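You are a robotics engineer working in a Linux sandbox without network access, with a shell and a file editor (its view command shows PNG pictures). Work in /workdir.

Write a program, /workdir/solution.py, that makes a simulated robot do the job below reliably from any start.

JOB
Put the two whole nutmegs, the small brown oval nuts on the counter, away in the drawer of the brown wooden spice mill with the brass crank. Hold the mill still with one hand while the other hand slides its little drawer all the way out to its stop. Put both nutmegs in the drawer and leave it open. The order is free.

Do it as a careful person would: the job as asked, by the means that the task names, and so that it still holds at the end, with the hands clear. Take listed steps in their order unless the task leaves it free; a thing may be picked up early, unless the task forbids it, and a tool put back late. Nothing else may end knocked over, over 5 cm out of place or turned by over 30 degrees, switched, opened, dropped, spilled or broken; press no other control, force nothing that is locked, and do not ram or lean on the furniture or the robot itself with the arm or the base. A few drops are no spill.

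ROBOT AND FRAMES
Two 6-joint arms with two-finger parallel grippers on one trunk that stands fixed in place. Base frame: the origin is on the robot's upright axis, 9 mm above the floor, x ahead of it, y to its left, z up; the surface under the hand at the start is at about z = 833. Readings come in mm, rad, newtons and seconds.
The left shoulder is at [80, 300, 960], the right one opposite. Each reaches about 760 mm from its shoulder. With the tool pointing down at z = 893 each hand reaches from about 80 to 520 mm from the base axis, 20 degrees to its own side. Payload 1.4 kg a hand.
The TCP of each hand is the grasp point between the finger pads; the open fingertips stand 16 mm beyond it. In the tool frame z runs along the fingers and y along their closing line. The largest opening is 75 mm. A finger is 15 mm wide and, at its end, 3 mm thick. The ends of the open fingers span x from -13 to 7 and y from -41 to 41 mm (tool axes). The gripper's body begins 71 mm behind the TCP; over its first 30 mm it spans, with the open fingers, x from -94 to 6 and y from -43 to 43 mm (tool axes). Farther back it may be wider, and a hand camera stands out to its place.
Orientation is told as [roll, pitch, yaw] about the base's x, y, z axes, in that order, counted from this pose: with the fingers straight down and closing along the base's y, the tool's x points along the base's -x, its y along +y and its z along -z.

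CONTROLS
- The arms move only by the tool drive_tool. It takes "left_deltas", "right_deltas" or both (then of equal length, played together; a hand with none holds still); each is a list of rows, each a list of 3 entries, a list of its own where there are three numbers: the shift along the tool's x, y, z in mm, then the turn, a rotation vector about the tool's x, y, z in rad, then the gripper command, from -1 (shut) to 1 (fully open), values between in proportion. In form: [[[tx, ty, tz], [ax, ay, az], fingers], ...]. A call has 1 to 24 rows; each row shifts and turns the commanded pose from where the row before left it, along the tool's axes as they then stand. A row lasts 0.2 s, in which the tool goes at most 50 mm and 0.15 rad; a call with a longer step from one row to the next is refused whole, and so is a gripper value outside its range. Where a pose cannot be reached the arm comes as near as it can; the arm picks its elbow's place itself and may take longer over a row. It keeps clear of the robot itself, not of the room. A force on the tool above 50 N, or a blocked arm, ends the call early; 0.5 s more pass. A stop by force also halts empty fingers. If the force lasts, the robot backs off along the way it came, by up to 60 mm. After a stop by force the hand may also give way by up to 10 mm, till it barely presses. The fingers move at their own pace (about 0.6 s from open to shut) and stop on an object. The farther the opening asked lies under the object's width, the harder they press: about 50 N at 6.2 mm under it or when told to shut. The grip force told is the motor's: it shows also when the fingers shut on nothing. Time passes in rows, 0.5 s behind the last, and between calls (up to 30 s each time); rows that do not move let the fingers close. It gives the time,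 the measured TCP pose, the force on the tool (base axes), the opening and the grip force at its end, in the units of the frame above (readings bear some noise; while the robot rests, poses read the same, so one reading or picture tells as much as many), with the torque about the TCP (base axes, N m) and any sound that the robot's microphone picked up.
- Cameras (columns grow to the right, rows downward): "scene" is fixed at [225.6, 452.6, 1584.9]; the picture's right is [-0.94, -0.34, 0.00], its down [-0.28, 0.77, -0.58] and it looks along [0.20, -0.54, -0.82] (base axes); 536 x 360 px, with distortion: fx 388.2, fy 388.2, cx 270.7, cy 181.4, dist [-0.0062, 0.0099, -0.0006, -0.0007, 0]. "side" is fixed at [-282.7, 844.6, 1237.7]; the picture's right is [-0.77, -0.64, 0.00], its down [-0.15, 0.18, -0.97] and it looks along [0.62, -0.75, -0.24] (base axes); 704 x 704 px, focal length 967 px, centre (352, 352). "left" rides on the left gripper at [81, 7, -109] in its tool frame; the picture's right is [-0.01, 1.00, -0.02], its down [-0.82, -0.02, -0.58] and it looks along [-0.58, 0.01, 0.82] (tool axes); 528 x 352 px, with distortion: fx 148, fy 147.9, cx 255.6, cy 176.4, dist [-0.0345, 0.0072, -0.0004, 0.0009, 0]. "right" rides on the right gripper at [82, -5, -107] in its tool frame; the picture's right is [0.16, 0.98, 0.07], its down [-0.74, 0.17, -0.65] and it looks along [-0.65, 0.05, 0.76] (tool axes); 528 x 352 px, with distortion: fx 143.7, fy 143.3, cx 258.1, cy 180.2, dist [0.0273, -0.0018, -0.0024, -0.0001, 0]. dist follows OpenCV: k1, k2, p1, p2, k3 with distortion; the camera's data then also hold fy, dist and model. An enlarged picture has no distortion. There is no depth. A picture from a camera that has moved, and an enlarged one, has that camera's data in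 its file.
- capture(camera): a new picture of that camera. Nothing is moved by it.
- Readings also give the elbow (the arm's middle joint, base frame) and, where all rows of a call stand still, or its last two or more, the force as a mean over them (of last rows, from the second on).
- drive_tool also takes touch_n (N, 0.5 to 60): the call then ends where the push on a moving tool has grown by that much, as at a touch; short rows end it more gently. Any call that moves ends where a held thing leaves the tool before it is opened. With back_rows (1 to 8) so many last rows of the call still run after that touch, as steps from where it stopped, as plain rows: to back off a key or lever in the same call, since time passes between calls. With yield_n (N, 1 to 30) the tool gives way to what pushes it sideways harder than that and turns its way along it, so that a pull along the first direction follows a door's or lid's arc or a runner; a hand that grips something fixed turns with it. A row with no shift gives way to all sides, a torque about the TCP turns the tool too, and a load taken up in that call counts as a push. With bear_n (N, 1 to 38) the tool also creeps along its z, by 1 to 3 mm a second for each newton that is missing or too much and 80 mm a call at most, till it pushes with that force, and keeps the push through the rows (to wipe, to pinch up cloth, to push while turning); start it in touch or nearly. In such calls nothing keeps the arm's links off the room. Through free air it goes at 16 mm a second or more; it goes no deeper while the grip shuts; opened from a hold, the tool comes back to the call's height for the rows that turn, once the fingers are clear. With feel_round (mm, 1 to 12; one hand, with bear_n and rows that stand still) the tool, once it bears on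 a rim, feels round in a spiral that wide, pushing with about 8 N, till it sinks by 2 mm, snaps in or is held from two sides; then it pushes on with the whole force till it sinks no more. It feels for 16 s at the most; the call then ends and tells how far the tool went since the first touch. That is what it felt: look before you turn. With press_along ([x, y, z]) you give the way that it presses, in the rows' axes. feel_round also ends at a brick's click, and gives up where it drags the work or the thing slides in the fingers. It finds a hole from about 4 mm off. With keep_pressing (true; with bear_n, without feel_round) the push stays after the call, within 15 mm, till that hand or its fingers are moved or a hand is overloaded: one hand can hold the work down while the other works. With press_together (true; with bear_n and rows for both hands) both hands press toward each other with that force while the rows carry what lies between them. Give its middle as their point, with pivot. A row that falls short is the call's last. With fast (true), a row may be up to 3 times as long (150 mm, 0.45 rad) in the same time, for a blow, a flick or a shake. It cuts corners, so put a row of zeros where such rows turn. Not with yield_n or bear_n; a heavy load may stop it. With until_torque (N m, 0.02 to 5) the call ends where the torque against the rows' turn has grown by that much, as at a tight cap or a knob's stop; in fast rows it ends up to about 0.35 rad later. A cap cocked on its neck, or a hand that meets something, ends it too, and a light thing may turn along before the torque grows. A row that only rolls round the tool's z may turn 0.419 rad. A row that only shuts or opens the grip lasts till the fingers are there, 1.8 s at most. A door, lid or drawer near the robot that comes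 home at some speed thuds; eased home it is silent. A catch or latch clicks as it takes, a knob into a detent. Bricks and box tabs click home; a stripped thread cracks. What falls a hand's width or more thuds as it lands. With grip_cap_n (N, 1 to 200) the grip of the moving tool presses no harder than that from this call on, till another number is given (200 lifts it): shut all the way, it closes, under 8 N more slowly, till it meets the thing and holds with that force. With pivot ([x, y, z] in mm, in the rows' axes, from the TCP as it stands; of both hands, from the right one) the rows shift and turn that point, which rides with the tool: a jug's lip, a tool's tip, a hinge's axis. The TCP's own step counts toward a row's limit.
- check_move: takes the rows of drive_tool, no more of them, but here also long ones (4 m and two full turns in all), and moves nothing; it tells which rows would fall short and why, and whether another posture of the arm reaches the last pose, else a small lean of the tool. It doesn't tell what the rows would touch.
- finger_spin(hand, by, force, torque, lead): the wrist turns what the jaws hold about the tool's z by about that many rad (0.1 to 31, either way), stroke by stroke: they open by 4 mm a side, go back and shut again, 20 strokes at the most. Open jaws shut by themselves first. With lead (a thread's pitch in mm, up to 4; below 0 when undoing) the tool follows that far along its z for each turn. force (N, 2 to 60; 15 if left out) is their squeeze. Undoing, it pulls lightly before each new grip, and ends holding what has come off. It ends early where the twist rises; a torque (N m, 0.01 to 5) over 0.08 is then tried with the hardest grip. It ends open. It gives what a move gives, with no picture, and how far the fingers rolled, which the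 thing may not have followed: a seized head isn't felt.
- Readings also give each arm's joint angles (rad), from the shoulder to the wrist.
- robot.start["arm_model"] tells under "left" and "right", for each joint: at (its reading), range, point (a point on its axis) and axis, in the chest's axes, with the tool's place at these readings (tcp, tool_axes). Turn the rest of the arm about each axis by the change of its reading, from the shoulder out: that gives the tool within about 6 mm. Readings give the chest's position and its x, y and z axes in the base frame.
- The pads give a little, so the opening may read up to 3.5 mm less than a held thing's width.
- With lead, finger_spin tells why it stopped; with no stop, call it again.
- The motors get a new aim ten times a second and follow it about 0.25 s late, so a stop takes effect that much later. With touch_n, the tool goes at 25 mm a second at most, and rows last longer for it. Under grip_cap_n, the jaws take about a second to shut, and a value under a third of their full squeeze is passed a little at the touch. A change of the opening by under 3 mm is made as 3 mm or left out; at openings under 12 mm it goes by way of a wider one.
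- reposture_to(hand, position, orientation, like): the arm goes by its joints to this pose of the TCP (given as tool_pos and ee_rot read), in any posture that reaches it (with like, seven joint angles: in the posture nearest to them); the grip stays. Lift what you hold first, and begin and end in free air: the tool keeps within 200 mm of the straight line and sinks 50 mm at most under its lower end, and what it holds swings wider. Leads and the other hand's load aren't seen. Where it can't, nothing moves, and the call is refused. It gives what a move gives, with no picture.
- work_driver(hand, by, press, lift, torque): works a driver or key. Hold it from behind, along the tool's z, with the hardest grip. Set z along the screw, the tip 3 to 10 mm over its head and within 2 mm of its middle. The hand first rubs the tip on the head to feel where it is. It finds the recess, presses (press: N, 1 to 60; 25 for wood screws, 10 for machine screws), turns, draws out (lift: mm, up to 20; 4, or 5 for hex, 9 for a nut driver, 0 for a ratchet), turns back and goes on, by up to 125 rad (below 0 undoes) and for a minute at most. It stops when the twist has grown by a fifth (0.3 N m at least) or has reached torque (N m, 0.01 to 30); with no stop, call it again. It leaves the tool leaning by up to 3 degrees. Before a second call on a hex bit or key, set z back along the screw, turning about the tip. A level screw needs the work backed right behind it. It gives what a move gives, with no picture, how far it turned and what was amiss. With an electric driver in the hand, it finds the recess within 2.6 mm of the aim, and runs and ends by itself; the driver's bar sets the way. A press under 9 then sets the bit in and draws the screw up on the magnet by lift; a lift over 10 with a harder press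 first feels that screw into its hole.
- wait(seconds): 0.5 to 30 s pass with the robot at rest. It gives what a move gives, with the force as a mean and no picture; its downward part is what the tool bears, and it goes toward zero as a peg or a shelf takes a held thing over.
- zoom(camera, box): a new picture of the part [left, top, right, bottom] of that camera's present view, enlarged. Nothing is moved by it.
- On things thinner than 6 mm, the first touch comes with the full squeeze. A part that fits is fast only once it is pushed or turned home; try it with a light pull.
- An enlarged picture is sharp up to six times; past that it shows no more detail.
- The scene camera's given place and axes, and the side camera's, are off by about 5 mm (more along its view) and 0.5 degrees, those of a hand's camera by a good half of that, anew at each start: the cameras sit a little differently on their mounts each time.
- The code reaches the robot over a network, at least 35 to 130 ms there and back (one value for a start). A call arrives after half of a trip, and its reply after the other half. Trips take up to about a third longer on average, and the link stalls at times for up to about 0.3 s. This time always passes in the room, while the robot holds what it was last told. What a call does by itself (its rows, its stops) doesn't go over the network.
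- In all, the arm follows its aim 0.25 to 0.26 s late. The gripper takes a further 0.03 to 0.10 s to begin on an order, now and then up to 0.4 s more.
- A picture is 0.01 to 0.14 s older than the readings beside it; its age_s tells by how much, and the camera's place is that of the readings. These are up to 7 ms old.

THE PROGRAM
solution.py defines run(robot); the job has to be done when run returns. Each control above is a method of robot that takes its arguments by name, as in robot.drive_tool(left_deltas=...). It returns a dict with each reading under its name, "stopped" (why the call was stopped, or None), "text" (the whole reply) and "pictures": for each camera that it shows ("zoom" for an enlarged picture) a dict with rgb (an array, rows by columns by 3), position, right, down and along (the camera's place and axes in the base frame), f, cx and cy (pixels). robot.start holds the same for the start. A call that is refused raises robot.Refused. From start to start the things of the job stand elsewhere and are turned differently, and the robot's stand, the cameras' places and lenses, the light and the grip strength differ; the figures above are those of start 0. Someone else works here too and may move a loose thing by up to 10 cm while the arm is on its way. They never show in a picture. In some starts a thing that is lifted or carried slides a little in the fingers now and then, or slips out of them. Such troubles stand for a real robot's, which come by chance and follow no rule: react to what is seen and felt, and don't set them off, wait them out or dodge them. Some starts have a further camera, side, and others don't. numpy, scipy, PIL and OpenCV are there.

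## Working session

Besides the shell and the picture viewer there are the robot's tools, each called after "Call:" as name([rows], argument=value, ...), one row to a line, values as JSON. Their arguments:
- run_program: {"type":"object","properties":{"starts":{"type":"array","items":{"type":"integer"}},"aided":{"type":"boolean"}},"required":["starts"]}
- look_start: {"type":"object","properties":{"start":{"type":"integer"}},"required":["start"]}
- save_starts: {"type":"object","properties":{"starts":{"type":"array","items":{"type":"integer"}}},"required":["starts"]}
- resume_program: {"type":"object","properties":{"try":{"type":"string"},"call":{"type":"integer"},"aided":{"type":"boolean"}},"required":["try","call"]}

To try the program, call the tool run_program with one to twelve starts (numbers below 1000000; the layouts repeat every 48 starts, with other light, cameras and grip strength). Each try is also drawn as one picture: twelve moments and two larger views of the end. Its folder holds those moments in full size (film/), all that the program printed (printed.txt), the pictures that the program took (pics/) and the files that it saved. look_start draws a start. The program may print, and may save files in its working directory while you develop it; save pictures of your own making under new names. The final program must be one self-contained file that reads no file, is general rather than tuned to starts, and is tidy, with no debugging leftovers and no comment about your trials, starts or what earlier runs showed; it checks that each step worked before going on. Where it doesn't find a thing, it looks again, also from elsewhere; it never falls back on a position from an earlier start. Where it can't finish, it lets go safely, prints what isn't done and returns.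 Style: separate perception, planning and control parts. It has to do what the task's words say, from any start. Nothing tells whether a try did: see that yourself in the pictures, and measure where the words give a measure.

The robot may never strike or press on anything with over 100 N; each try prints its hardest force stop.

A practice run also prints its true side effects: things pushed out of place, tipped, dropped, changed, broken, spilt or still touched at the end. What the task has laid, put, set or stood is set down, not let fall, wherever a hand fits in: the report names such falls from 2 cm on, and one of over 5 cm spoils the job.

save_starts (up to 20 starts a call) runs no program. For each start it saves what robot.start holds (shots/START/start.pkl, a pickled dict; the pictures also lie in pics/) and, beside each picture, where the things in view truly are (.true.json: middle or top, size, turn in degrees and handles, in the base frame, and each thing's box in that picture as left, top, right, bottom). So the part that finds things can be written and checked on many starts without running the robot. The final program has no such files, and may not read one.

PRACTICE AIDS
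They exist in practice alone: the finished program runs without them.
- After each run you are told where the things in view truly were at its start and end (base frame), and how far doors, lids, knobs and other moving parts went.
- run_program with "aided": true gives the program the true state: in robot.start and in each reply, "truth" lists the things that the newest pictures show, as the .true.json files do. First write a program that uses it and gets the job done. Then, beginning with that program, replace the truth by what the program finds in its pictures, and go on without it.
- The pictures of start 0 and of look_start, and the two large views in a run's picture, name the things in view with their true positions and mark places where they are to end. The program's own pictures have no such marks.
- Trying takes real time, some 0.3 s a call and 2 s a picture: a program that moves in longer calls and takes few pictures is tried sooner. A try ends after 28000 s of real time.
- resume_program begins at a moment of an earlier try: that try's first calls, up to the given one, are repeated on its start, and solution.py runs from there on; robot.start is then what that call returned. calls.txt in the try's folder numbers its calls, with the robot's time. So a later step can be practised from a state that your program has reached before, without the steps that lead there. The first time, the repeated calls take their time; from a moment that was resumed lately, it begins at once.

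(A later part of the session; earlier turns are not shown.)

```bash
cd /workdir && cat parts/p6_path.py parts/p7_plan.py
```

```text
# ----------------------------------------------------------------------------------------------
# Planning
# ----------------------------------------------------------------------------------------------

JOINT_LEVERS = np.array([500.0, 500.0, 400.0, 250.0, 200.0, 125.0])
PLACE_LEVERS = np.array([1.0, 1.0, 150.0])


def fill_in(path, levers, step):
    """Points along a path's legs, at most a step (mm, at the levers) apart."""
    legs = [np.linspace(a, b, int(norm((b - a) * levers) / step) + 2)[1:] for a, b in zip(path, path[1:])]
    return np.concatenate([[path[0]]] + legs)


def find_path(start, goal, levers, clearances, margin, rounds):
    """Waypoints from start to goal that keep a margin in each clearance, less near an end where that one is tight."""
    at_start, at_goal = clearances(np.array([start, goal])).T[..., None] - 2.0
    random = np.random.default_rng(0)

    def free(line):
        from_start, to_goal = norm((line - start) * levers), norm((line - goal) * levers)
        needed = np.minimum(at_start + 0.07 * from_start, at_goal + 0.07 * to_goal)
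        return np.all(clearances(line) >= np.minimum(needed, margin), 0)

    def grow(tree, target):
        branch = min(tree, key=lambda nodes: norm((nodes[-1] - target) * levers))
        line = fill_in([branch[-1], target], levers, 12.0)
        count = np.cumprod(free(line)).sum()
        if count == len(line) or count > 3:
            tree.append(branch + [line[count - 1 if count == len(line) else count - 2]])
        return count == len(line)

    trees = [[start]], [[goal]]
    for attempt in range(rounds):
        near, far = trees[attempt % 2], trees[1 - attempt % 2]
        if grow(far, near[-1][-1]):
            break
        spread = min(50 + 4 * attempt, 220) / levers
        grow(far, start + random.random() * (goal - start) + spread * random.normal(size=len(start)))
    else:
        return None
    path = trees[0][-1] + trees[1][-1][-2::-1]
    for _ in range(30 if len(path) > 2 else 0):
        i, j = np.sort(random.choice(len(path) - 1, 2, replace=False))
        a, b = (path[k] + random.random() * (path[k + 1] - path[k]) for k in (i, j))
        if free(fill_in([a, b], levers, 12.0)).all():
            path = path[:i + 1] + [a, b] + path[j + 1:]
    return path


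@dataclass
class Grasps:
    """Tool poses in the axes of a thing, the ways back to where their approaches begin, their merits, and the opening."""
    poses: np.ndarray
    backs: np.ndarray
    merit: np.ndarray
    width: float

    def __getitem__(self, which):
        return Grasps(self.poses[which], self.backs[which], self.merit[which], self.width)

    def __len__(self):
        return len(self.merit)

    def best(self):
        return self.merit.max(initial=-np.inf)

    def before(self, share=1.0):
        return shifted(self.poses, share * self.backs)

    def rated(self, gain, usable):
        """The usable ones with their merit raised, best first."""
        better = replace(self, merit=self.merit + gain)[usable]
        return better[np.argsort(-better.merit)]

    def spread(self, count, apart):
        """So many of the best, leaving out those that are turned nearly as a better one."""
        left, chosen = np.argsort(-self.merit), []
        while len(left) and len(chosen) < count:
            chosen.append(left[0])
            left = left[np.sum(self.poses[left, :3, :3] * self.poses[left[0], :3, :3], (1, 2)) < 1 + 2 * np.cos(apart)]
        return self[np.array(chosen, int)]

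    def clear_of(self, mill, body, touching=(), laden=False):
        """Those whose approach keeps hand and nutmeg off mill and counter; the fingers may come close to the parts named."""
        centres, radii = body.hand(self.width)
        fingers = np.arange(len(radii)) < 2 * len(FINGER)
        radii = radii + np.where(fingers, 1.5 + 0.05 * np.maximum(-centres[:, 2], 0), 5.0)
        if laden:
            centres, radii, fingers = np.vstack([centres, IN_HAND]), np.append(radii, 13.5 * mill.scale), np.append(fingers, True)
        left = self[(apply(self.poses, centres)[..., 2] - radii).min(1) > 0]
        room = np.full(len(left), np.inf)
        for share in (0.0, 0.3, 0.65, 1.0):
            points = apply(left.before(share), centres)
            spare = np.concatenate([mill.distance(points[:, fingers], touching), mill.distance(points[:, ~fingers])], 1)
            room = np.minimum(room, (spare - radii).min(1))
            left, room = left[room > 0], room[room > 0]
        return left.rated(ramp(room, 0, 6) - 1, room > 0)


def slanted(slopes, bearings, rolls):
    """Tool poses at the origin that point down by these angles (degrees), along these bearings, with these rolls."""
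    slope, toward, roll = np.radians(grid(slopes, bearings, rolls))
    along = np.cos(slope)[:, None] * heading(toward) - np.sin(slope)[:, None] * UP
    return tool_frame(np.zeros(3), along, heading(toward + np.pi / 2)) @ frame(turn(roll[:, None] * UP))


def rim_grasps(scale, body):
    """Pinching the hopper's wall, one finger inside."""
    around, lean, side = grid(np.radians(np.arange(0, 360, 6.0)), np.radians(np.arange(-60, 61, 10.0)), [1, -1])
    outward = heading(around)
    down = -np.cos(HOPPER_SLOPE) * UP - np.sin(HOPPER_SLOPE) * outward
    normal = np.cos(HOPPER_SLOPE) * outward - np.sin(HOPPER_SLOPE) * UP
    tangent = np.cross(UP, outward)
    poses = tool_frame(np.zeros(3), np.cos(lean)[:, None] * down + np.sin(lean)[:, None] * tangent, side[:, None] * normal)
    pad = apply(poses, fill_in(np.array(PAD), 1.0, 2.0))
    depth, aside = np.sum(pad * down[:, None], -1), np.sum(pad * tangent[:, None], -1)
    sink = 21.0 * scale - depth.max(1)
    aside[depth + sink[:, None] < 0] = np.nan
    low, high = np.nanmin(aside, 1), np.nanmax(aside, 1)
    hopper = MILL["hopper"]
    rim = scale * (hopper.radii[1] * outward + (hopper.foot[2] + hopper.length) * UP)
    middle = (low + high) / 2 + 4.5 * np.sin(lean)
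    poses = shifted(poses, rim - 3.0 * normal + sink[:, None] * down - middle[:, None] * tangent)
    grasps = Grasps(poses, -55.0 * down, -0.4 * lean ** 2, 26.0)[high - low < 46 * scale]
    return grasps.clear_of(Mill(frame(), scale), body, ("hopper",))


def knob_grasps(scale, body):
    """Pinching the drawer's knob across its rim."""
    poses = slanted(np.arange(15, 91, 6.0), np.arange(60, 301, 8.0), np.arange(0, 360, 6.0))
    poses = poses[np.abs(poses[:, 0, 1]) < 0.12]
    poses = shifted(poses @ frame(position=[2, 0, -6]), scale * KNOB)
    closing = poses[:, :3, 1]
    backs = [0.5, 0, 0.6] - 0.5 * poses[:, :3, 2]
    backs = 45 * unit(backs - closing * np.sum(backs * closing, -1, keepdims=True))
    grasps = Grasps(poses, backs, -2 * np.abs(closing[:, 0]) - 0.4 * closing[:, 2] ** 2, 20 * scale + 16)
    return grasps.clear_of(Mill(frame(), scale), body, ("knob",))


def pick_grasps(scale, body):
    """Pinching a nutmeg whose middle is at the origin, with the fingertips just off the counter."""
    poses = slanted(np.arange(20, 91, 5.0), np.arange(0, 360, 10.0), np.arange(0, 360, 10.0)) @ frame(position=-IN_HAND)
    tips = [(x, y, 16) for x in (-6, 6) for y in (-14, 14)]
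    lowest = apply(poses, tips)[..., 2].min(1) + NUTMEG * scale
    poses = shifted(poses, np.maximum(-lowest, 0)[:, None] * UP)
    held = inverse(poses)[:, :3, 3]
    inside = np.minimum(6 - np.abs(held[:, 0]), 15 - held[:, 2])
    centres, radii = body.hand(22)
    spare = (apply(poses, centres)[..., 2] + NUTMEG * scale - radii)[:, radii > 3].min(1)
    merit = ramp(inside, 1.5, 6) + 0.5 * ramp(spare, 2, 12) - 1.5 - 1.5 * np.abs(poses[:, 2, 1]) - 0.4 * (1 + poses[:, 2, 2])
    backs = 60 * unit(UP - 0.5 * poses[:, :3, 2])
    merit -= 0.4 * ramp(unit((poses @ body.camera)[:, :3, 3] + backs)[:, 2], 0.75, 0.35)
    return Grasps(poses, backs, merit, 20 * scale + 22)[(inside > 1.5) & (spare > 3)]


def drop_grasps(scale, body):
    """Holding a nutmeg low in the open drawer, on either side of its middle."""
    poses = slanted(np.arange(24, 91, 8.0), np.arange(60, 301, 12.0), np.arange(0, 360, 20.0)) @ frame(position=-IN_HAND)
    out, aside, fall = grid([78.0, 90.0], [-12.0, 0.0, 12.0], [6.0, 16.0, 30.0])
    spots = scale * np.stack([out, aside, np.full_like(out, DRAWER_FLOOR + NUTMEG)], -1) + fall[:, None] * UP
    merit = np.repeat(-0.15 * (fall > 10) - 1.5 * (fall > 20) - 0.2 * (aside == 0), len(poses))
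    poses = shifted(poses, spots[:, None]).reshape(-1, 4, 4)
    grasps = Grasps(poses, 58 * scale * unit(UP - 0.3 * poses[:, :3, 2]), merit, 20 * scale + 9)
    return grasps.clear_of(Mill(frame(), scale, TRAVEL), body, laden=True)


LIFT = 25.0
HIGH_LIFT = 45.0


@dataclass
class Haul:
    """A hand's grip on the mill and the places (x, y, turn) to carry it through; a single one if it stays."""
    hand: str
    grip: Grasps
    places: list


class Planner:
    """Chooses grasps, places for the mill and collision-free ways from what is known of the scene."""

    def __init__(self, world):
        self.world = world
        self.room = None
        self.nutmegs, self.failed = [], []
        self.random = np.random.default_rng(1)
        self.rims = self.knobs = self.picks = self.drops = None

    def prepare(self):
        """List the grasps that suit a mill of the size found."""
        scale, body = self.world.mill().scale, self.world.bodies["left"]
        self.rims, self.knobs, self.picks, self.drops = (
            make(scale, body) for make in (rim_grasps, knob_grasps, pick_grasps, drop_grasps))

    def solve(self, hand, poses):
        return self.world.bodies[hand].arm.solve(poses)

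    def slack(self, hand, joints):
        return self.world.bodies[hand].arm.slack(joints - self.world[hand, "joints"])

    def nutmeg_distance(self, points, but=None):
        others = [nutmeg for nutmeg in self.nutmegs if but is None or norm(nutmeg - but) > 15]
        return np.min([norm(points - nutmeg) - 13 for nutmeg in others] + [np.full(points.shape[:-1], 999.0)], 0)

    def arm_clearances(self, hand, joints, width, mill, second):
        """Room (mm) that an arm has from the clutter, from mill and counter but for its hand, and from the second arm."""
        centres, radii = self.world.bodies[hand].balls(joints, width)
        large = np.flatnonzero((radii > 10.5) | (radii < 2.2))
        arm = 2 * len(FINGER) + len(PALM)
        nearest = [self.room.distance(centres) - radii - 8, mill.distance(centres[..., arm:, :]) - radii[arm:] - 4,
                   2 * (self.room.above(centres[..., arm:, :]) - radii[arm:] - 2)]
        if second is not None:
            apart = cdist(centres[..., large, :].reshape(-1, 3), second[0][large]) - second[1][large]
            nearest.append(apart.min(1).reshape(centres.shape[:-2] + large.shape) - radii[large] - 20)
        return np.array([room.min(-1) for room in nearest])

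    def way_to(self, hand, goal, width, laden=False):
        """Joint waypoints through free air to a posture; a laden hand stays low over the counter if it can."""
        body, mill, second = self.world.bodies[hand], self.world.mill(), self.world.balls(other(hand))
        centres, radii = body.hand(width)

        def clearances(joints):
            points = apply(body.arm.pose(joints), centres)
            near = np.array([mill.distance(points), self.room.above(points), self.nutmeg_distance(points) + 8])
            return np.vstack([self.arm_clearances(hand, joints, width, mill, second), (near - radii).min(-1) - 4,
                              500 * self.slack(hand, joints)])

        def kept_low(joints):
            tips = body.arm.pose(joints)[..., :3, 3]
            return np.vstack([clearances(joints), self.room.depth(tips) - 20, 220 - self.room.above(tips)])

        for measure, margin in [(kept_low, 24.0)] * laden + [(clearances, 28.0), (clearances, 18.0), (clearances, 8.0)]:
            path = find_path(self.world.joints(hand), goal, JOINT_LEVERS, measure, margin, 250)
            if path is not None:
                return path
        raise Failure(f"the {hand} arm finds no free way")

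    def reach(self, hand, grasps, *poses):
        """The least slack of the joints at each grasp and before it, with the thing at these poses or stacks of poses."""
        return np.min([self.slack(hand, self.solve(hand, pose[..., None, :, :] @ grasps.before(share)))
                       for pose in poses for share in (0, 1)], 0)

    def usable(self, hand, grasps, poses, mill, second=None, count=150):
        """The grasps that a hand can take, unhindered, on a thing at each of these poses; best first."""
        slack = self.reach(hand, grasps, *poses)
        grasps = grasps.rated(ease(slack), slack > 0.02)
        for failed in self.failed:
            change = inverse(failed) @ poses[0] @ grasps.poses
            alike = (norm(change[:, :3, 3]) < 30) & (np.trace(change, axis1=1, axis2=2) > 2 + 2 * np.cos(0.3))
            grasps = grasps.rated(-0.7 * alike, np.ones(len(grasps), bool))
        if len(grasps) > count:
            grasps = grasps[np.unique((np.linspace(0, 1, count) ** 2 * (len(grasps) - count)).astype(int) + np.arange(count))]
        if not len(grasps):
            return grasps
        tools = np.array([pose @ grasps.before(share) for pose in poses for share in (0, 1)])
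        room = self.arm_clearances(hand, self.solve(hand, tools), grasps.width, mill, second).min((0, 1))
        centres, radii = self.world.bodies[hand].hand(grasps.width)
        nutmegs = (self.nutmeg_distance(apply(tools, centres), poses[0][:3, 3]) - radii).min((0, 2))
        return grasps.rated(0.8 * ramp(room, 0, 25) + 0.7 * ramp(nutmegs, -4, 5) - 1.5, room > 0)

    def pick(self, hand, nutmeg, mill=None):
        """The ways to pick up a nutmeg."""
        mill, place = mill or self.world.mill(), frame(position=nutmeg)
        grasps = self.usable(hand, self.picks, [place], mill, count=400)
        centres, radii = self.world.bodies[hand].hand(grasps.width)
        room = np.min([(mill.distance(apply(place @ grasps.before(share), centres)) - radii).min(-1) for share in (0, 1)], 0)
        eyes = (grasps.before(0.6) @ self.world.bodies[hand].camera)[:, None, :3, 3]
        lines = nutmeg + np.linspace(-0.2, 0.8, 16)[:, None] * eyes
        sight = np.minimum(mill.distance(lines), self.nutmeg_distance(lines, nutmeg)).min(-1)
        return grasps.rated(0.5 * ramp(room, 5, 20) + 0.8 * ramp(sight, 0, 16) - 1.3, room > 5)

    def free_picks(self, nutmegs):
        """For each of the nutmegs that can be picked up with the mill out of the way, the merit for either hand."""
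        gone = replace(self.world.mill(), pose=frame())
        merits = [{hand: self.pick(hand, nutmeg, gone).best() for hand in HANDS} for nutmeg in nutmegs]
        return [merit for merit in merits if np.isfinite(max(merit.values()))]

    def drop(self, hand, mill, taken=()):
        """The ways to set a nutmeg into the open drawer, preferably away from the spots taken."""
        spots = apply(self.drops.poses, IN_HAND)
        crowded = sum(0.9 * ramp(norm((spots - spot)[:, :2]), 24, 10) for spot in taken)
        return self.usable(hand, replace(self.drops, merit=self.drops.merit - crowded), [mill.pose], mill)

    def pull(self, hand, mill, second=None):
        """The ways to take the knob and pull it beyond the drawer's stop."""
        poses = [mill.pose @ frame(position=[out * mill.scale, 0, 0]) for out in (mill.slide, TRAVEL + 8)]
        return self.usable(hand, self.knobs, poses, mill, second, 60)

    def grips(self, hand):
        """The ways to take the mill where it stands."""
        mill = self.world.mill()
        return self.usable(hand, self.rims, [mill.pose], mill, count=400)

    def pose_at(self, places, lift=0.0):
        """The mill's poses at places (x, y, turn)."""
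        places = np.asarray(places)
        return frame(turn(places[..., 2:] * UP), places * [1, 1, 0] + (self.world.counter() + np.asarray(lift))[..., None] * UP)

    def borne(self, places):
        """Whether the counter bears the mill at these places."""
        safe = min(72 * self.world.mill().scale, self.room.proven - 1)
        return self.room.depth(np.asarray(places) * [1, 1, 0]) > safe

    def mill_clearance(self, poses, mill):
        """Room (mm) that the mill has, at these poses, from clutter, nutmegs and the arms' bases."""
        centres, radii = mill.bulk()
        points = apply(poses, centres)
        bases = [norm((points - body.arm.base)[..., :2]) - 110 for body in self.world.bodies.values()]
        return (np.min([self.room.distance(points) - 5, self.nutmeg_distance(points), *bases], 0) - radii).min(-1)

    def crowding(self, places, mill):
        """What it costs that the mill, at these places, is in the way of picking up the nutmegs."""
        centres, radii = mill.bulk()
        return 1.5 * ramp((self.nutmeg_distance(apply(self.pose_at(places), centres)) - radii).min(-1), 45, 10)

    def carry_way(self, hand, grip, goal):
        """Places through which a hand can carry the mill to a goal; None if there are none."""
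        mill, second = self.world.mill(), self.world.balls(other(hand))
        start = place_of(mill.pose)

        def clearances(places):
            poses = self.pose_at(places, np.where(self.borne(places), LIFT, HIGH_LIFT))
            joints = self.solve(hand, poses @ grip.poses)
            return np.vstack([self.arm_clearances(hand, joints, 6.0, replace(mill, pose=frame()), second),
                              self.mill_clearance(self.pose_at(places, 10.0), mill), 300 * self.slack(hand, joints)])

        short = wrap(goal[2] - start[2])
        for change in (short, short - 2 * np.pi * np.sign(short))[:1 + (abs(short) > 2)]:
            path = find_path(start, np.array([*goal[:2], start[2] + change]), PLACE_LEVERS, clearances, 15.0, 40)
            if path is not None:
                return path
        return None

    def places_for(self, hand, slide):
        """Free places that a hand might bring the mill to, and what the trip to each costs."""
        mill = replace(self.world.mill(), slide=slide)
        steps = np.concatenate([np.arange(-850.0, -60, 45), np.arange(-60, 61, 30), np.arange(85, 851, 45)])
        change = np.stack(grid(steps, steps, np.radians(np.arange(-180, 180, 15))), -1)
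        places = place_of(mill.pose) + change
        away = norm(places[:, :2] - self.world.bodies[hand].arm.base[:2])
        near = (away > 270) & (away < 680) & (places[:, 0] > 100)
        places, change = places[near], change[near]
        room = self.mill_clearance(self.pose_at(places), mill)
        cost = (1.0 + norm(change[:, :2]) / 300 + np.abs(change[:, 2]) / 2.5 + 2.5 * ~self.borne(places)
                + 0.5 * ramp(room, 40, 15) + self.crowding(places, mill))
        return places[room > 15], cost[room > 15]

    def promise(self, hand, grasps, *poses):
        """For stacks of a thing's poses, the merit of the best of these grasps that is within reach."""
        best = np.full(len(poses[0]), -np.inf)
        near = np.flatnonzero(norm(poses[0][:, :2, 3] - self.world.bodies[hand].arm.base[:2]) < 800)
        for part in np.array_split(near, len(near) // 1000 + 1):
            slack = self.reach(hand, grasps, *(pose[part] for pose in poses))
            best[part] = np.where(slack > 0.05, grasps.merit + ease(slack), -np.inf).max(1, initial=-np.inf)
        return best

    def hauls(self, hand, grips, places, gain):
        """Trips to places of a given gain, the most promising first, each with the grips that last through it."""
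        lifts = np.where(self.borne(places), LIFT, HIGH_LIFT)
        some = np.argsort(-gain)[:min(4000, np.isfinite(gain).sum())]
        score = gain[some] + self.promise(hand, grips.spread(50, 0.2), self.pose_at(places[some], lifts[some] - 45))
        while np.isfinite(score.max(initial=-np.inf)):
            k = some[score.argmax()]
            score[norm(offset(places[some], places[k]) * PLACE_LEVERS) < 60] = -np.inf
            mill = replace(self.world.mill(), pose=self.pose_at(places[k], 0 if lifts[k] == LIFT else HIGH_LIFT))
            lasting = grips if lifts[k] == LIFT else replace(grips, backs=grips.backs * 0.01)
            lasting = self.usable(hand, lasting, [mill.pose], mill)
            yield k, mill, replace(lasting, backs=55 * unit(lasting.backs)).spread(4, 0.35)

    def first_possible(self, plans, sources, wanted):
        """The best plan (score, hand, grip, place or None) that has a way; the sources give more till there is one."""
        for _ in range(12):
            plans += [plan for source in sources for more in islice(source, 12) for plan in more]
            plans.sort(key=lambda plan: -plan[0])
            for _, hand, grip, place in plans[:16]:
                way = [place_of(self.world.mill().pose)] if place is None else self.carry_way(hand, grip, place)
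                if way is not None:
                    return Haul(hand, grip, way)
            del plans[:16]
        raise Failure(f"no way was found to {wanted}")

    def opening(self, grips):
        """With which of these grips of each hand the mill is to be held, and where, so that the other can pull the drawer."""
        def holds(hand, some, mill, place, cost):
            holders = (self.world.bodies[hand].balls(joints, 6.0) for joints in self.solve(hand, mill.pose @ some.poses))
            pulls = [self.pull(other(hand), mill, holder).best() for holder in holders]
            return [(some.merit[k] + pulls[k] - cost, hand, some[k], place) for k in np.flatnonzero(np.isfinite(pulls))]

        def elsewhere(hand):
            places, cost = self.places_for(hand, TRAVEL)
            poses = self.pose_at(places, np.where(self.borne(places), 0, HIGH_LIFT))
            gain = self.promise(other(hand), self.knobs.spread(40, 0.3), poses) - cost
            for k, mill, lasting in self.hauls(hand, grips[hand], places, gain):
                yield holds(hand, lasting, mill, places[k], cost[k])

        plans = [plan for hand in grips for plan in holds(hand, grips[hand].spread(10, 0.3), self.world.mill(), None, 0)]
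        sources = [elsewhere(hand) for hand in grips if all(plan[0] < -1.4 for plan in plans)]
        return self.first_possible(plans, sources, "hold the mill with one hand and pull its drawer with the other")

    def parking(self, grips, home, nutmegs):
        """A trip, with one of these grips of each hand, to where these nutmegs can be put in, or home if there are none."""
        now, picks = self.world.mill(), self.free_picks(nutmegs)
        change = np.stack(grid(np.arange(-24.0, 25, 12), np.arange(-24.0, 25, 12), np.radians([-12, -6, 0, 6, 12])), -1)
        near = (home + change)[(norm(change[:, :2]) < 28) & self.borne(home + change)]
        near_cost = (norm((near - home) * PLACE_LEVERS) / 80 + self.crowding(near, now)
                     + 0.06 * np.maximum(15 - self.mill_clearance(self.pose_at(near), now), 0)
                     + 0.03 * np.maximum(25 + 60 * now.scale - self.room.depth(near * [1, 1, 0]), 0))

        def stowing(drop):
            return sum(np.max([pick[hand] + drop[hand] for hand in HANDS], 0).clip(-12) for pick in picks)

        def trips(hand):
            places, cost = near, near_cost
            if picks:
                more, trip = self.places_for(hand, TRAVEL)
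                places, cost = np.vstack([places, more[self.borne(more)]]), np.append(cost, trip[self.borne(more)])
            poses = self.pose_at(places)
            gain = stowing({name: self.promise(name, self.drops.spread(40, 0.3), poses) for name in HANDS}) - cost
            for k, mill, lasting in self.hauls(hand, grips[hand], places, gain):
                worth = stowing({name: self.drop(name, replace(mill, pose=poses[k])).best() for name in HANDS}) - cost[k]
                yield [(lasting.merit[n] + worth, hand, lasting[n], places[k]) for n in range(len(lasting))]

        return self.first_possible([], [trips(hand) for hand in grips], "set the mill down where it is wanted")

    def errand(self):
        """The nutmeg to take next, the hand for it, and the spot to lay it on if the other hand is to put it in."""
        drop = {hand: self.drop(hand, self.world.mill()).best() for hand in HANDS}
        plans = []
        for nutmeg in self.nutmegs:
            pick = {hand: self.pick(hand, nutmeg).best() for hand in HANDS}
            direct = [(pick[hand] + drop[hand], nutmeg, hand, None) for hand in HANDS]
            giver = max(HANDS, key=pick.get)
            relayed = pick[giver] + drop[other(giver)] - 1.0
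            plans += direct
            if relayed - 0.4 > max(plan[0] for plan in direct):
                merit, spot = self.handover(nutmeg)
                plans.append((relayed + merit, nutmeg, giver, spot))
        best = max(plans, key=lambda plan: plan[0], default=[-np.inf])
        return best[1:] if np.isfinite(best[0]) else None

    def handover(self, nutmeg, hands=HANDS):
        """The merit and place of the best free spot to lay a nutmeg on, within reach of these hands."""
        spots = np.stack(grid(np.arange(0.0, 720, 30), np.arange(-840.0, 841, 30), nutmeg[2:]), -1)
        room = np.min([self.room.depth(spots) - 20, self.room.distance(spots), self.world.mill().distance(spots) - 20,
                       self.nutmeg_distance(spots, nutmeg) + 10], 0)
        spots, room = spots[room > 45], room[room > 45]
        gain = 0.5 * ramp(room, 45, 110) - 0.5 - norm(spots - nutmeg) / 1500
        some = self.picks.spread(150, 0.4)
        promise = gain + sum(self.promise(hand, some, frame(position=spots)) for hand in hands)
        rated = [(gain[k] + sum(self.pick(hand, spots[k]).best() for hand in hands), spots[k]) for k in np.argsort(-promise)[:6]]
        return max(rated, key=lambda entry: entry[0], default=(-np.inf, nutmeg))

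    def clearing(self):
        """The nutmeg that the drawer would come out over, the hand to take it aside, and the spot; None if there is none."""
        later = copy.copy(self)
        later.world = self.world.varied()
        later.world["works"] = [TRAVEL, self.world.mill().crank]
        for nutmeg in self.nutmegs:
            now, then = (planner.world.mill().distance(nutmeg[None])[0] for planner in (self, later))
            if then < min(45, now - 10):
                pick = {hand: self.pick(hand, nutmeg).best() for hand in HANDS}
                giver = max(HANDS, key=pick.get)
                taker = max(HANDS, key=lambda hand: later.drop(hand, later.world.mill()).best() + (hand == giver))
                merit, spot = later.handover(nutmeg, sorted({giver, taker}))
                if np.isfinite(pick[giver] + merit):
                    return nutmeg, giver, spot
        return None

    def rest(self, hand, eye):
        """A drawn-in posture that leaves the mill in sight from a place."""
        mill = self.world.mill()
        joints = np.tile(DRAWN_IN, (9, 1))
        joints[:, 0] = np.linspace(-0.8, 0.8, 9)
        centres, radii = self.world.bodies[hand].balls(joints, FULL_OPENING)
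        room = (np.minimum(self.room.distance(centres), mill.distance(centres)) - radii).min(1)
        room = np.minimum(room, (cdist(centres.reshape(-1, 3), self.world.balls(other(hand))[0]).reshape(9, -1)).min(1) - 80)
        sight = (norm(np.cross(centres - eye, unit(mill.world([0, 0, 70]) - eye))) - radii) / norm(centres - eye)
        outward = joints[:, 0] * np.sign(self.world.bodies[hand].arm.base[1])
        return joints[np.argmax(3 * ramp(room, 0, 90) + ramp(sight.min(1), 0, 0.2) - 0.5 * np.abs(outward - 0.2))]

    def viewpoint(self, hand, lens, target, used):
        """A posture whose camera looks steeply down on a target and its surroundings, from none of the places used."""
        body, mill = self.world.bodies[hand], self.world.mill()
        joints = self.random.uniform([-1.6, -0.6, 0.45, 0.6, -1.2, -1.85], [1.6, 0.6, 1.5, 1.65, 1.2, 1.85], (12000, 6))
        cameras = body.arm.pose(joints) @ body.camera
        ring = heading(np.arange(8) * np.pi / 4)
        points = target + np.vstack([ring[::2] * 80, [190 * UP], ring * 170, ring * 300])
        shown = lens.shows(lens.pixels(apply(inverse(cameras), points)), 12)
        sight = cameras[:, :3, 3] - target
        score = (9 * (self.slack(hand, joints) > 0.12) + 2 * shown[:, :5].mean(1) + shown[:, 5:].mean(1) + 1.5 * unit(sight)[:, 2] - ramp(norm(sight), 330, 200)
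                 - norm((joints - self.world.joints(hand)) * JOINT_LEVERS) / 2500
                 - sum(0.6 * ramp(norm(cameras[:, :3, 3] - eye), 250, 0) for eye in used))
        joints = joints[np.argsort(-score)[:600]]
        centres, radii = body.balls(joints, FULL_OPENING)
        room = np.minimum(self.arm_clearances(hand, joints, FULL_OPENING, mill, self.world.balls(other(hand))).min(0),
                          (np.minimum(mill.distance(centres), self.room.above(centres) + 30) - radii).min(1))
        return joints[np.argmax(np.minimum(room, 55))]


def ease(slack):
    """What a posture loses in merit for being near the joints' limits."""
    return 1.2 * np.sqrt(ramp(slack, 0.02, 0.25)) - 1.2


def place_of(pose):
    return np.array([*pose[:2, 3], bearing(pose[:3, 0])])


def offset(places, origin):
    """The shift and the shorter turn from one place to others."""
    change = places - origin
    change[..., 2] = wrap(change[..., 2])
    return change
```

```bash
cd /workdir && cat parts/p8_rig.py parts/p9a_look.py
```

```text
# ----------------------------------------------------------------------------------------------
# Control
# ----------------------------------------------------------------------------------------------

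STIFFNESS = np.array([80e3, 80e3, 80e3, 10e3, 10e3, 10e3])
FRICTION = np.array([0.004, 0.0115, 0.008, 0.007, 0.007, 0.005])


class Rig:
    """Drives the soft arms to true poses and takes pictures, keeping the world's estimate up to date."""

    def __init__(self, robot):
        self.robot = robot
        self.state = robot.start
        chest = np.array(self.state["chest position"])
        self.arms = {hand: Arm(self.state["arm_model"][hand], chest) for hand in HANDS}
        cameras = {hand: inverse(self.reading(hand)) @ View(hand, self.state["pictures"][hand]).told for hand in HANDS}
        self.world = World({hand: Body(self.arms[hand], cameras[hand]) for hand in HANDS})
        self.planner = Planner(self.world)
        self.take(self.state)
        self.command = dict(self.world.angles)
        self.opening = dict.fromkeys(HANDS, FULL_OPENING)
        self.load = dict.fromkeys(HANDS, (0.0, np.zeros(3)))

    def reading(self, hand):
        """The tool's pose as the motors tell it."""
        axes = Rotation.from_euler("xyz", self.state[hand + "_ee_rot"]).as_matrix() * [-1, 1, -1]
        return frame(axes, self.state[hand + "_tool_pos"])

    def call(self, control, **arguments):
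        try:
            return getattr(self.robot, control)(**arguments)
        except self.robot.Refused as refusal:
            raise Failure(f"{control} was refused ({refusal})") from refusal

    def take(self, state):
        self.state = state
        for hand in HANDS:
            self.world.moved(hand, self.arms[hand].solve(self.reading(hand)), state[hand + "_width"])

    def motor_angles(self, hand, poses):
        """What the motors read when the tool truly has these poses."""
        return self.arms[hand].solve(poses @ inverse(nudge(self.world[hand, "play"]))) - self.world[hand, "joints"]

    def brace(self, hand, angles):
        """By how much the command has to lead these angles to bear the hand's load."""
        weight, centre = self.load[hand]
        heights = apply(self.arms[hand].pose(angles[..., None, :] + 1e-4 * np.eye(7, 6)), centre)[..., 2]
        return weight * (heights[..., :6] - heights[..., 6:]) / 1e-4 / STIFFNESS

    def play(self, hand, commands, **options):
        """Command these joint angles, one set a row, as far as the arm can follow."""
        fingers = float(np.clip(2 * self.opening[hand] / FULL_OPENING - 1, -1, 1))
        for first in range(0, len(commands), 24):
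            angles = np.array([self.command[hand], *commands[first:first + 24]])
            poses = self.arms[hand].pose(angles)
            rows = [[step[:3, 3].tolist(), turn_vector(step[:3, :3]).tolist(), fingers]
                    for step in inverse(poses[:-1]) @ poses[1:]]
            self.take(self.call("drive_tool", **{hand + "_deltas": rows}, **options))
            cut_short = self.state["stopped"] or "out of reach" in self.state["text"]
            self.command[hand] = self.world.angles[hand] if cut_short else angles[-1]
            if self.state["stopped"]:
                raise Failure(f"the {hand} arm stopped ({self.state['stopped']})")
            if cut_short:
                return

    def settle(self):
        self.take(self.call("wait", seconds=1.0))

    def sweep(self, hand, commands, pace):
        """Run through closely spaced joint angles at up to pace mm a row, easing in and out."""
        arm = self.arms[hand]
        commands = np.vstack([self.command[hand], np.clip(commands, arm.low + [0.02, 0.02, 0.2, 0.02, 0.02, 0.02], arm.high - 0.02)])
        poses = arm.pose(commands)
        steps = inverse(poses[:-1]) @ poses[1:]
        swiftest = min(pace / 200, 0.13)
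        cost = np.max([norm(steps[:, :3, 3]) / pace, norm(turn_vector(steps[:, :3, :3])) / swiftest,
                       np.abs(np.diff(commands, axis=0)).max(1) / (1.5 * swiftest)], 0)
        done = np.concatenate([[0], np.cumsum(cost + 1e-6)])
        count = int(np.ceil(done[-1])) + (2 if done[-1] > 1.5 else 0)
        speed = np.minimum(np.minimum(np.arange(count) + 1, count - np.arange(count)), 3)
        places = np.cumsum(speed) / speed.sum() * done[-1]
        self.play(hand, np.stack([np.interp(places, done, joint) for joint in commands.T], -1))

    def follow(self, hand, path, pace=35.0):
        """Run along true joint angles through free air."""
        line = fill_in(path, JOINT_LEVERS, 5.0)[1:]
        lead = np.linspace(1, 0, len(line) + 1)[1:, None] * (self.command[hand] - self.world.angles[hand])
        self.sweep(hand, line - self.world[hand, "joints"] + lead, pace)

    def travel(self, hand, goal, laden=False):
        """Take an arm round all that is in the way to true joint angles."""
        width = max(self.opening[hand], self.world.width[hand])
        if norm((goal - self.world.joints(hand)) * JOINT_LEVERS) > 25:
            self.follow(hand, self.planner.way_to(hand, goal, width, laden), 20.0 if laden else 35.0)
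        if np.abs(goal - self.world.joints(hand)).max() > 0.15:
            raise Failure(f"the {hand} arm was stopped on its way")

    def trace(self, hand, poses, pace):
        """Run through closely spaced true poses, with the command leading by what load and friction take."""
        now, angles = self.world.angles[hand], self.motor_angles(hand, poses)
        lead = self.command[hand] - now - self.brace(hand, now)
        rubbing = FRICTION * np.sign(angles - now) - np.clip(lead, -1.2 * FRICTION, 1.2 * FRICTION)
        lead = lead + 0.85 * rubbing * (1 - np.exp(-np.abs(angles - now) / 0.003))
        self.sweep(hand, angles + self.brace(hand, angles) + lead, pace)

    def glide(self, hand, target, pace=10.0):
        self.trace(hand, between(self.world.tool(hand), target, np.linspace(0, 1, 9)[1:]), pace)

    def move(self, hand, target, pace=10.0, within=1.2, tries=3):
        """Go straight to a true pose, work off what the soft joints leave, and tell how far off the tool ends."""
        self.glide(hand, target, pace)
        for _ in range(tries):
            distance, angle = gap(self.world.tool(hand), target)
            if (distance < within and angle < 0.03) or distance > 20:
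                break
            self.glide(hand, between(self.world.tool(hand), target, 0.8), pace)
        return gap(self.world.tool(hand), target)[0]

    def touch_down(self, hand, target):
        """Go to a pose and on below it until the hand comes no lower. False if it meets nothing."""
        for depth in np.arange(2.0, 23, 4):
            height = self.world.tool(hand)[2, 3]
            self.glide(hand, shifted(target, -depth * UP), 6.0)
            if self.world.tool(hand)[2, 3] > max(height - 1.3, target[2, 3] - depth + 4):
                return True
        return False

    def bear(self, hand, weight, centre, pace=6.0):
        """Let the hand take up a weight (N) that acts at a point in its axes; below 0 it presses down."""
        before = self.brace(hand, self.world.angles[hand])
        self.load[hand] = weight, centre
        change = self.brace(hand, self.world.angles[hand]) - before
        self.sweep(hand, self.command[hand] + np.linspace(0, 1, 9)[1:, None] * change, pace)

    def relax(self, hand, share=1.0):
        """Bring the command back to where the hand is, so that it stops pushing."""
        self.load[hand] = 0.0, np.zeros(3)
        change = self.world.angles[hand] - self.command[hand]
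        self.sweep(hand, self.command[hand] + np.linspace(0, share, 5)[1:, None] * change, 5.0)

    def fingers(self, hand, opening, **options):
        self.opening[hand] = opening
        self.play(hand, [self.command[hand]] * 3, **options)

    def view(self, camera, box=None):
        """A new picture, enlarged if a box is given."""
        if box is None:
            picture = self.call("capture", camera=camera)["pictures"][camera]
        else:
            picture = self.call("zoom", camera=camera, box=[int(edge) for edge in box])["pictures"]["zoom"]
        return self.world.masked(View(camera, picture))


AROUND_MILL = np.stack(grid([-80, 80], [-80, 90], [-10, 100]), -1).tolist() + [[-45, 0, 160], [0, 85, 205], [30, 40, 205]]


class Lookout:
    """Takes the pictures that the job needs and keeps the world and the planner's map up to date."""

    def __init__(self, rig):
        self.rig, self.world, self.planner = rig, rig.world, rig.planner
        self.lenses = {camera: View(camera, picture) for camera, picture in rig.state["pictures"].items()}
        self.fixed = sorted(set(self.lenses) - set(HANDS))
        for hand in HANDS:
            self.world.see_fingers(self.lenses[hand])
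        for view in self.lenses.values():
            self.world.masked(view)
        self.sights, self.first_mill = [], None
        self.eyes = []

    def close_up(self, camera, points):
        """A new picture of the part of a camera's view where these points are; None if they are out of it."""
        lens = self.lenses[camera]
        pixels = lens.project(points, self.world.camera(lens))
        low, high = np.maximum(pixels.min(0), 0), np.minimum(pixels.max(0), lens.size)
        if (high - low).min() < 20:
            return None
        return self.rig.view(camera, [*low, *high] if ((high - low) / lens.size).max() < 0.8 else None)

    def mill_view(self, camera, mill=None):
        mill = mill or self.world.mill()
        return self.close_up(camera, mill.world(AROUND_MILL + [[mill.slide + 95, side, 20] for side in (-50, 50)]))

    def lock_on(self, camera):
        """Search a camera's whole view for the mill. True if it was found."""
        view = self.rig.view(camera)
        for mill in guess_mills(view, [self.world.counter()] if self.world.counter() else COUNTER_HEIGHTS):
            zoom = self.mill_view(camera, mill)
            if zoom is None:
                continue
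            turned = [replace(mill, pose=mill.pose @ frame(turn(k * np.pi / 2 * UP))) for k in range(4)]
            guess, count, share = max((self.world.supposing(one, view.pose[:3, 3]).fit_mill(zoom) for one in turned),
                                      key=lambda fit: fit[1] * fit[2])
            if count >= 110 and share > 0.62:
                self.world.adopt(guess)
                return True
        return False

    def find_mill(self):
        """Find the mill from the start, drawing the arms in and swinging them aside if they hide it."""
        found = any(self.lock_on(camera) for camera in self.fixed)
        for swing in (0.0, 0.5, -0.4):
            for hand, outward in zip(HANDS, (1, -1)):
                self.rig.follow(hand, [self.world.joints(hand), DRAWN_IN + swing * outward * np.eye(6)[0]])
            if found or any(self.lock_on(camera) for camera in self.fixed + list(HANDS)):
                return
        raise Failure("the spice mill was not found")

    def mill(self, *cameras):
        """Look at the mill with each of these cameras. True if one of them shows it as believed."""
        self.world.loosen("works", [0.0, 0.03])
        return any([view is not None and self.world.see_mill(view) for view in map(self.mill_view, cameras)])

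    def refind_mill(self):
        """Look at the mill with all cameras, and search for it if it has been moved. True if it was seen."""
        cameras = self.fixed + list(HANDS)
        return self.mill(*cameras) or (not self.world.carrier and any(map(self.lock_on, cameras)))

    def drawer(self, *cameras):
        """Read how far the drawer is out with the first of these cameras that shows it. False if none does."""
        return any(view is not None and self.world.see_drawer(view) for view in map(self.mill_view, cameras))

    def nutmeg(self, camera):
        """Look for the nutmeg aimed at; a hand looks farther round if it is not in its place. True if it was seen."""
        world = self.world
        others = [nutmeg for nutmeg in self.planner.nutmegs if norm(nutmeg - world.nutmeg()) > 12]
        for reach in (22.0, 140.0)[:1 + (camera in HANDS)]:
            view = self.close_up(camera, world.nutmeg() + (reach + 45) * heading(np.arange(8) * np.pi / 4))
            if view is None:
                continue
            seen = [(norm(place - world.nutmeg()), pixel) for pixel, place in zip(*spot_nutmegs(view, world.mill(), world.counter()))
                    if all(norm(place - nutmeg) > min(norm(place - world.nutmeg()), 30) for nutmeg in others)]
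            away, pixel = min(seen, key=lambda entry: entry[0], default=(np.inf, None))
            if away > reach:
                away, pixel = 0.0, track_nutmeg(view, world.mill(), world.nutmeg()) if camera in HANDS else None
            if pixel is not None:
                world.loosen("nutmeg", np.array([1, 1, 0]) * (away if away > 14 else 0.5))
                world.see_nutmeg(view, pixel)
                self.planner.nutmegs = others + [world.nutmeg()]
                return True
        return False

    def strays(self):
        """The nutmegs that two cameras show on the counter near the drawer."""
        mill = self.world.mill()
        below = mill.world([mill.slide + 20, 0, 0])
        views = [self.close_up(camera, below + 170 * heading(np.arange(8) * np.pi / 4)) for camera in self.lenses]
        found = agreed_nutmegs([view for view in views if view], mill, self.world.counter(), 1.0)
        return [nutmeg for nutmeg in found if norm(nutmeg - below) < 150]

    def rest(self, *hands):
        for hand in hands:
            self.rig.travel(hand, self.planner.rest(hand, self.lenses["scene"].pose[:3, 3]))

    def overview(self, camera):
        """A camera's whole view, placed by the mill where that shows, and added to those that the map is made from."""
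        self.mill(camera)
        view = self.rig.view(camera)
        self.sights.append((view, counter_marks(view, self.world.mill(), self.world.counter())))
        return view

    def overlook(self, hand, target):
        """Take a hand's camera to where it looks down on a target, and return that view."""
        self.rig.opening[hand] = 0.0
        self.rig.travel(hand, self.planner.viewpoint(hand, self.lenses[hand], target, self.eyes))
        view = self.overview(hand)
        self.eyes.append(view.pose[:3, 3])
        return view

    def chart(self, views, wanted):
        """Make the planner's map and its list of nutmegs anew."""
        for view, _ in self.sights:
            if view.camera in self.fixed:
                view.pose = self.world.camera(view)
        self.planner.nutmegs = agreed_nutmegs(views, self.world.mill(), self.world.counter())[:wanted]
        self.planner.room = Room(self.sights, self.first_mill, self.world.counter(), self.planner.nutmegs)

    def survey(self, wanted):
        """Look over the counter from several places, until so many nutmegs have been seen from near by."""
        world, planner = self.world, self.planner
        first, views = self.first_mill is None, []
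        if first:
            self.first_mill, views = world.mill(), [self.lenses[camera] for camera in self.fixed]
            self.sights = [(view, counter_marks(world.balanced(view), world.mill(), world.counter())) for view in views]
        views += [self.overview(camera) for camera in self.fixed + list(HANDS)]
        self.chart(views, wanted)
        foot = world.mill().pose[:3, 3]
        for hand in HANDS:
            if first or len(planner.nutmegs) < wanted:
                views.append(self.overlook(hand, foot))
                self.rest(hand)
                self.chart(views, wanted)
        aside = np.cross(UP, planner.room.inward)
        unseen = sorted((foot + step * aside for step in (-500, -250, 250, 500)), key=norm)
        visited = []
        for _ in range(6):
            new = [nutmeg for nutmeg in planner.nutmegs if all(norm(nutmeg - place) > 150 for place in visited)]
            if not new and (len(planner.nutmegs) == wanted or not unseen):
                break
            visited.append(new[0] if new else unseen.pop(0))
            hand = min(HANDS, key=lambda name: norm(world.bodies[name].arm.base - visited[-1]))
            views.append(self.overlook(hand, visited[-1]))
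            self.chart(views, wanted)
            self.rest(hand)
```

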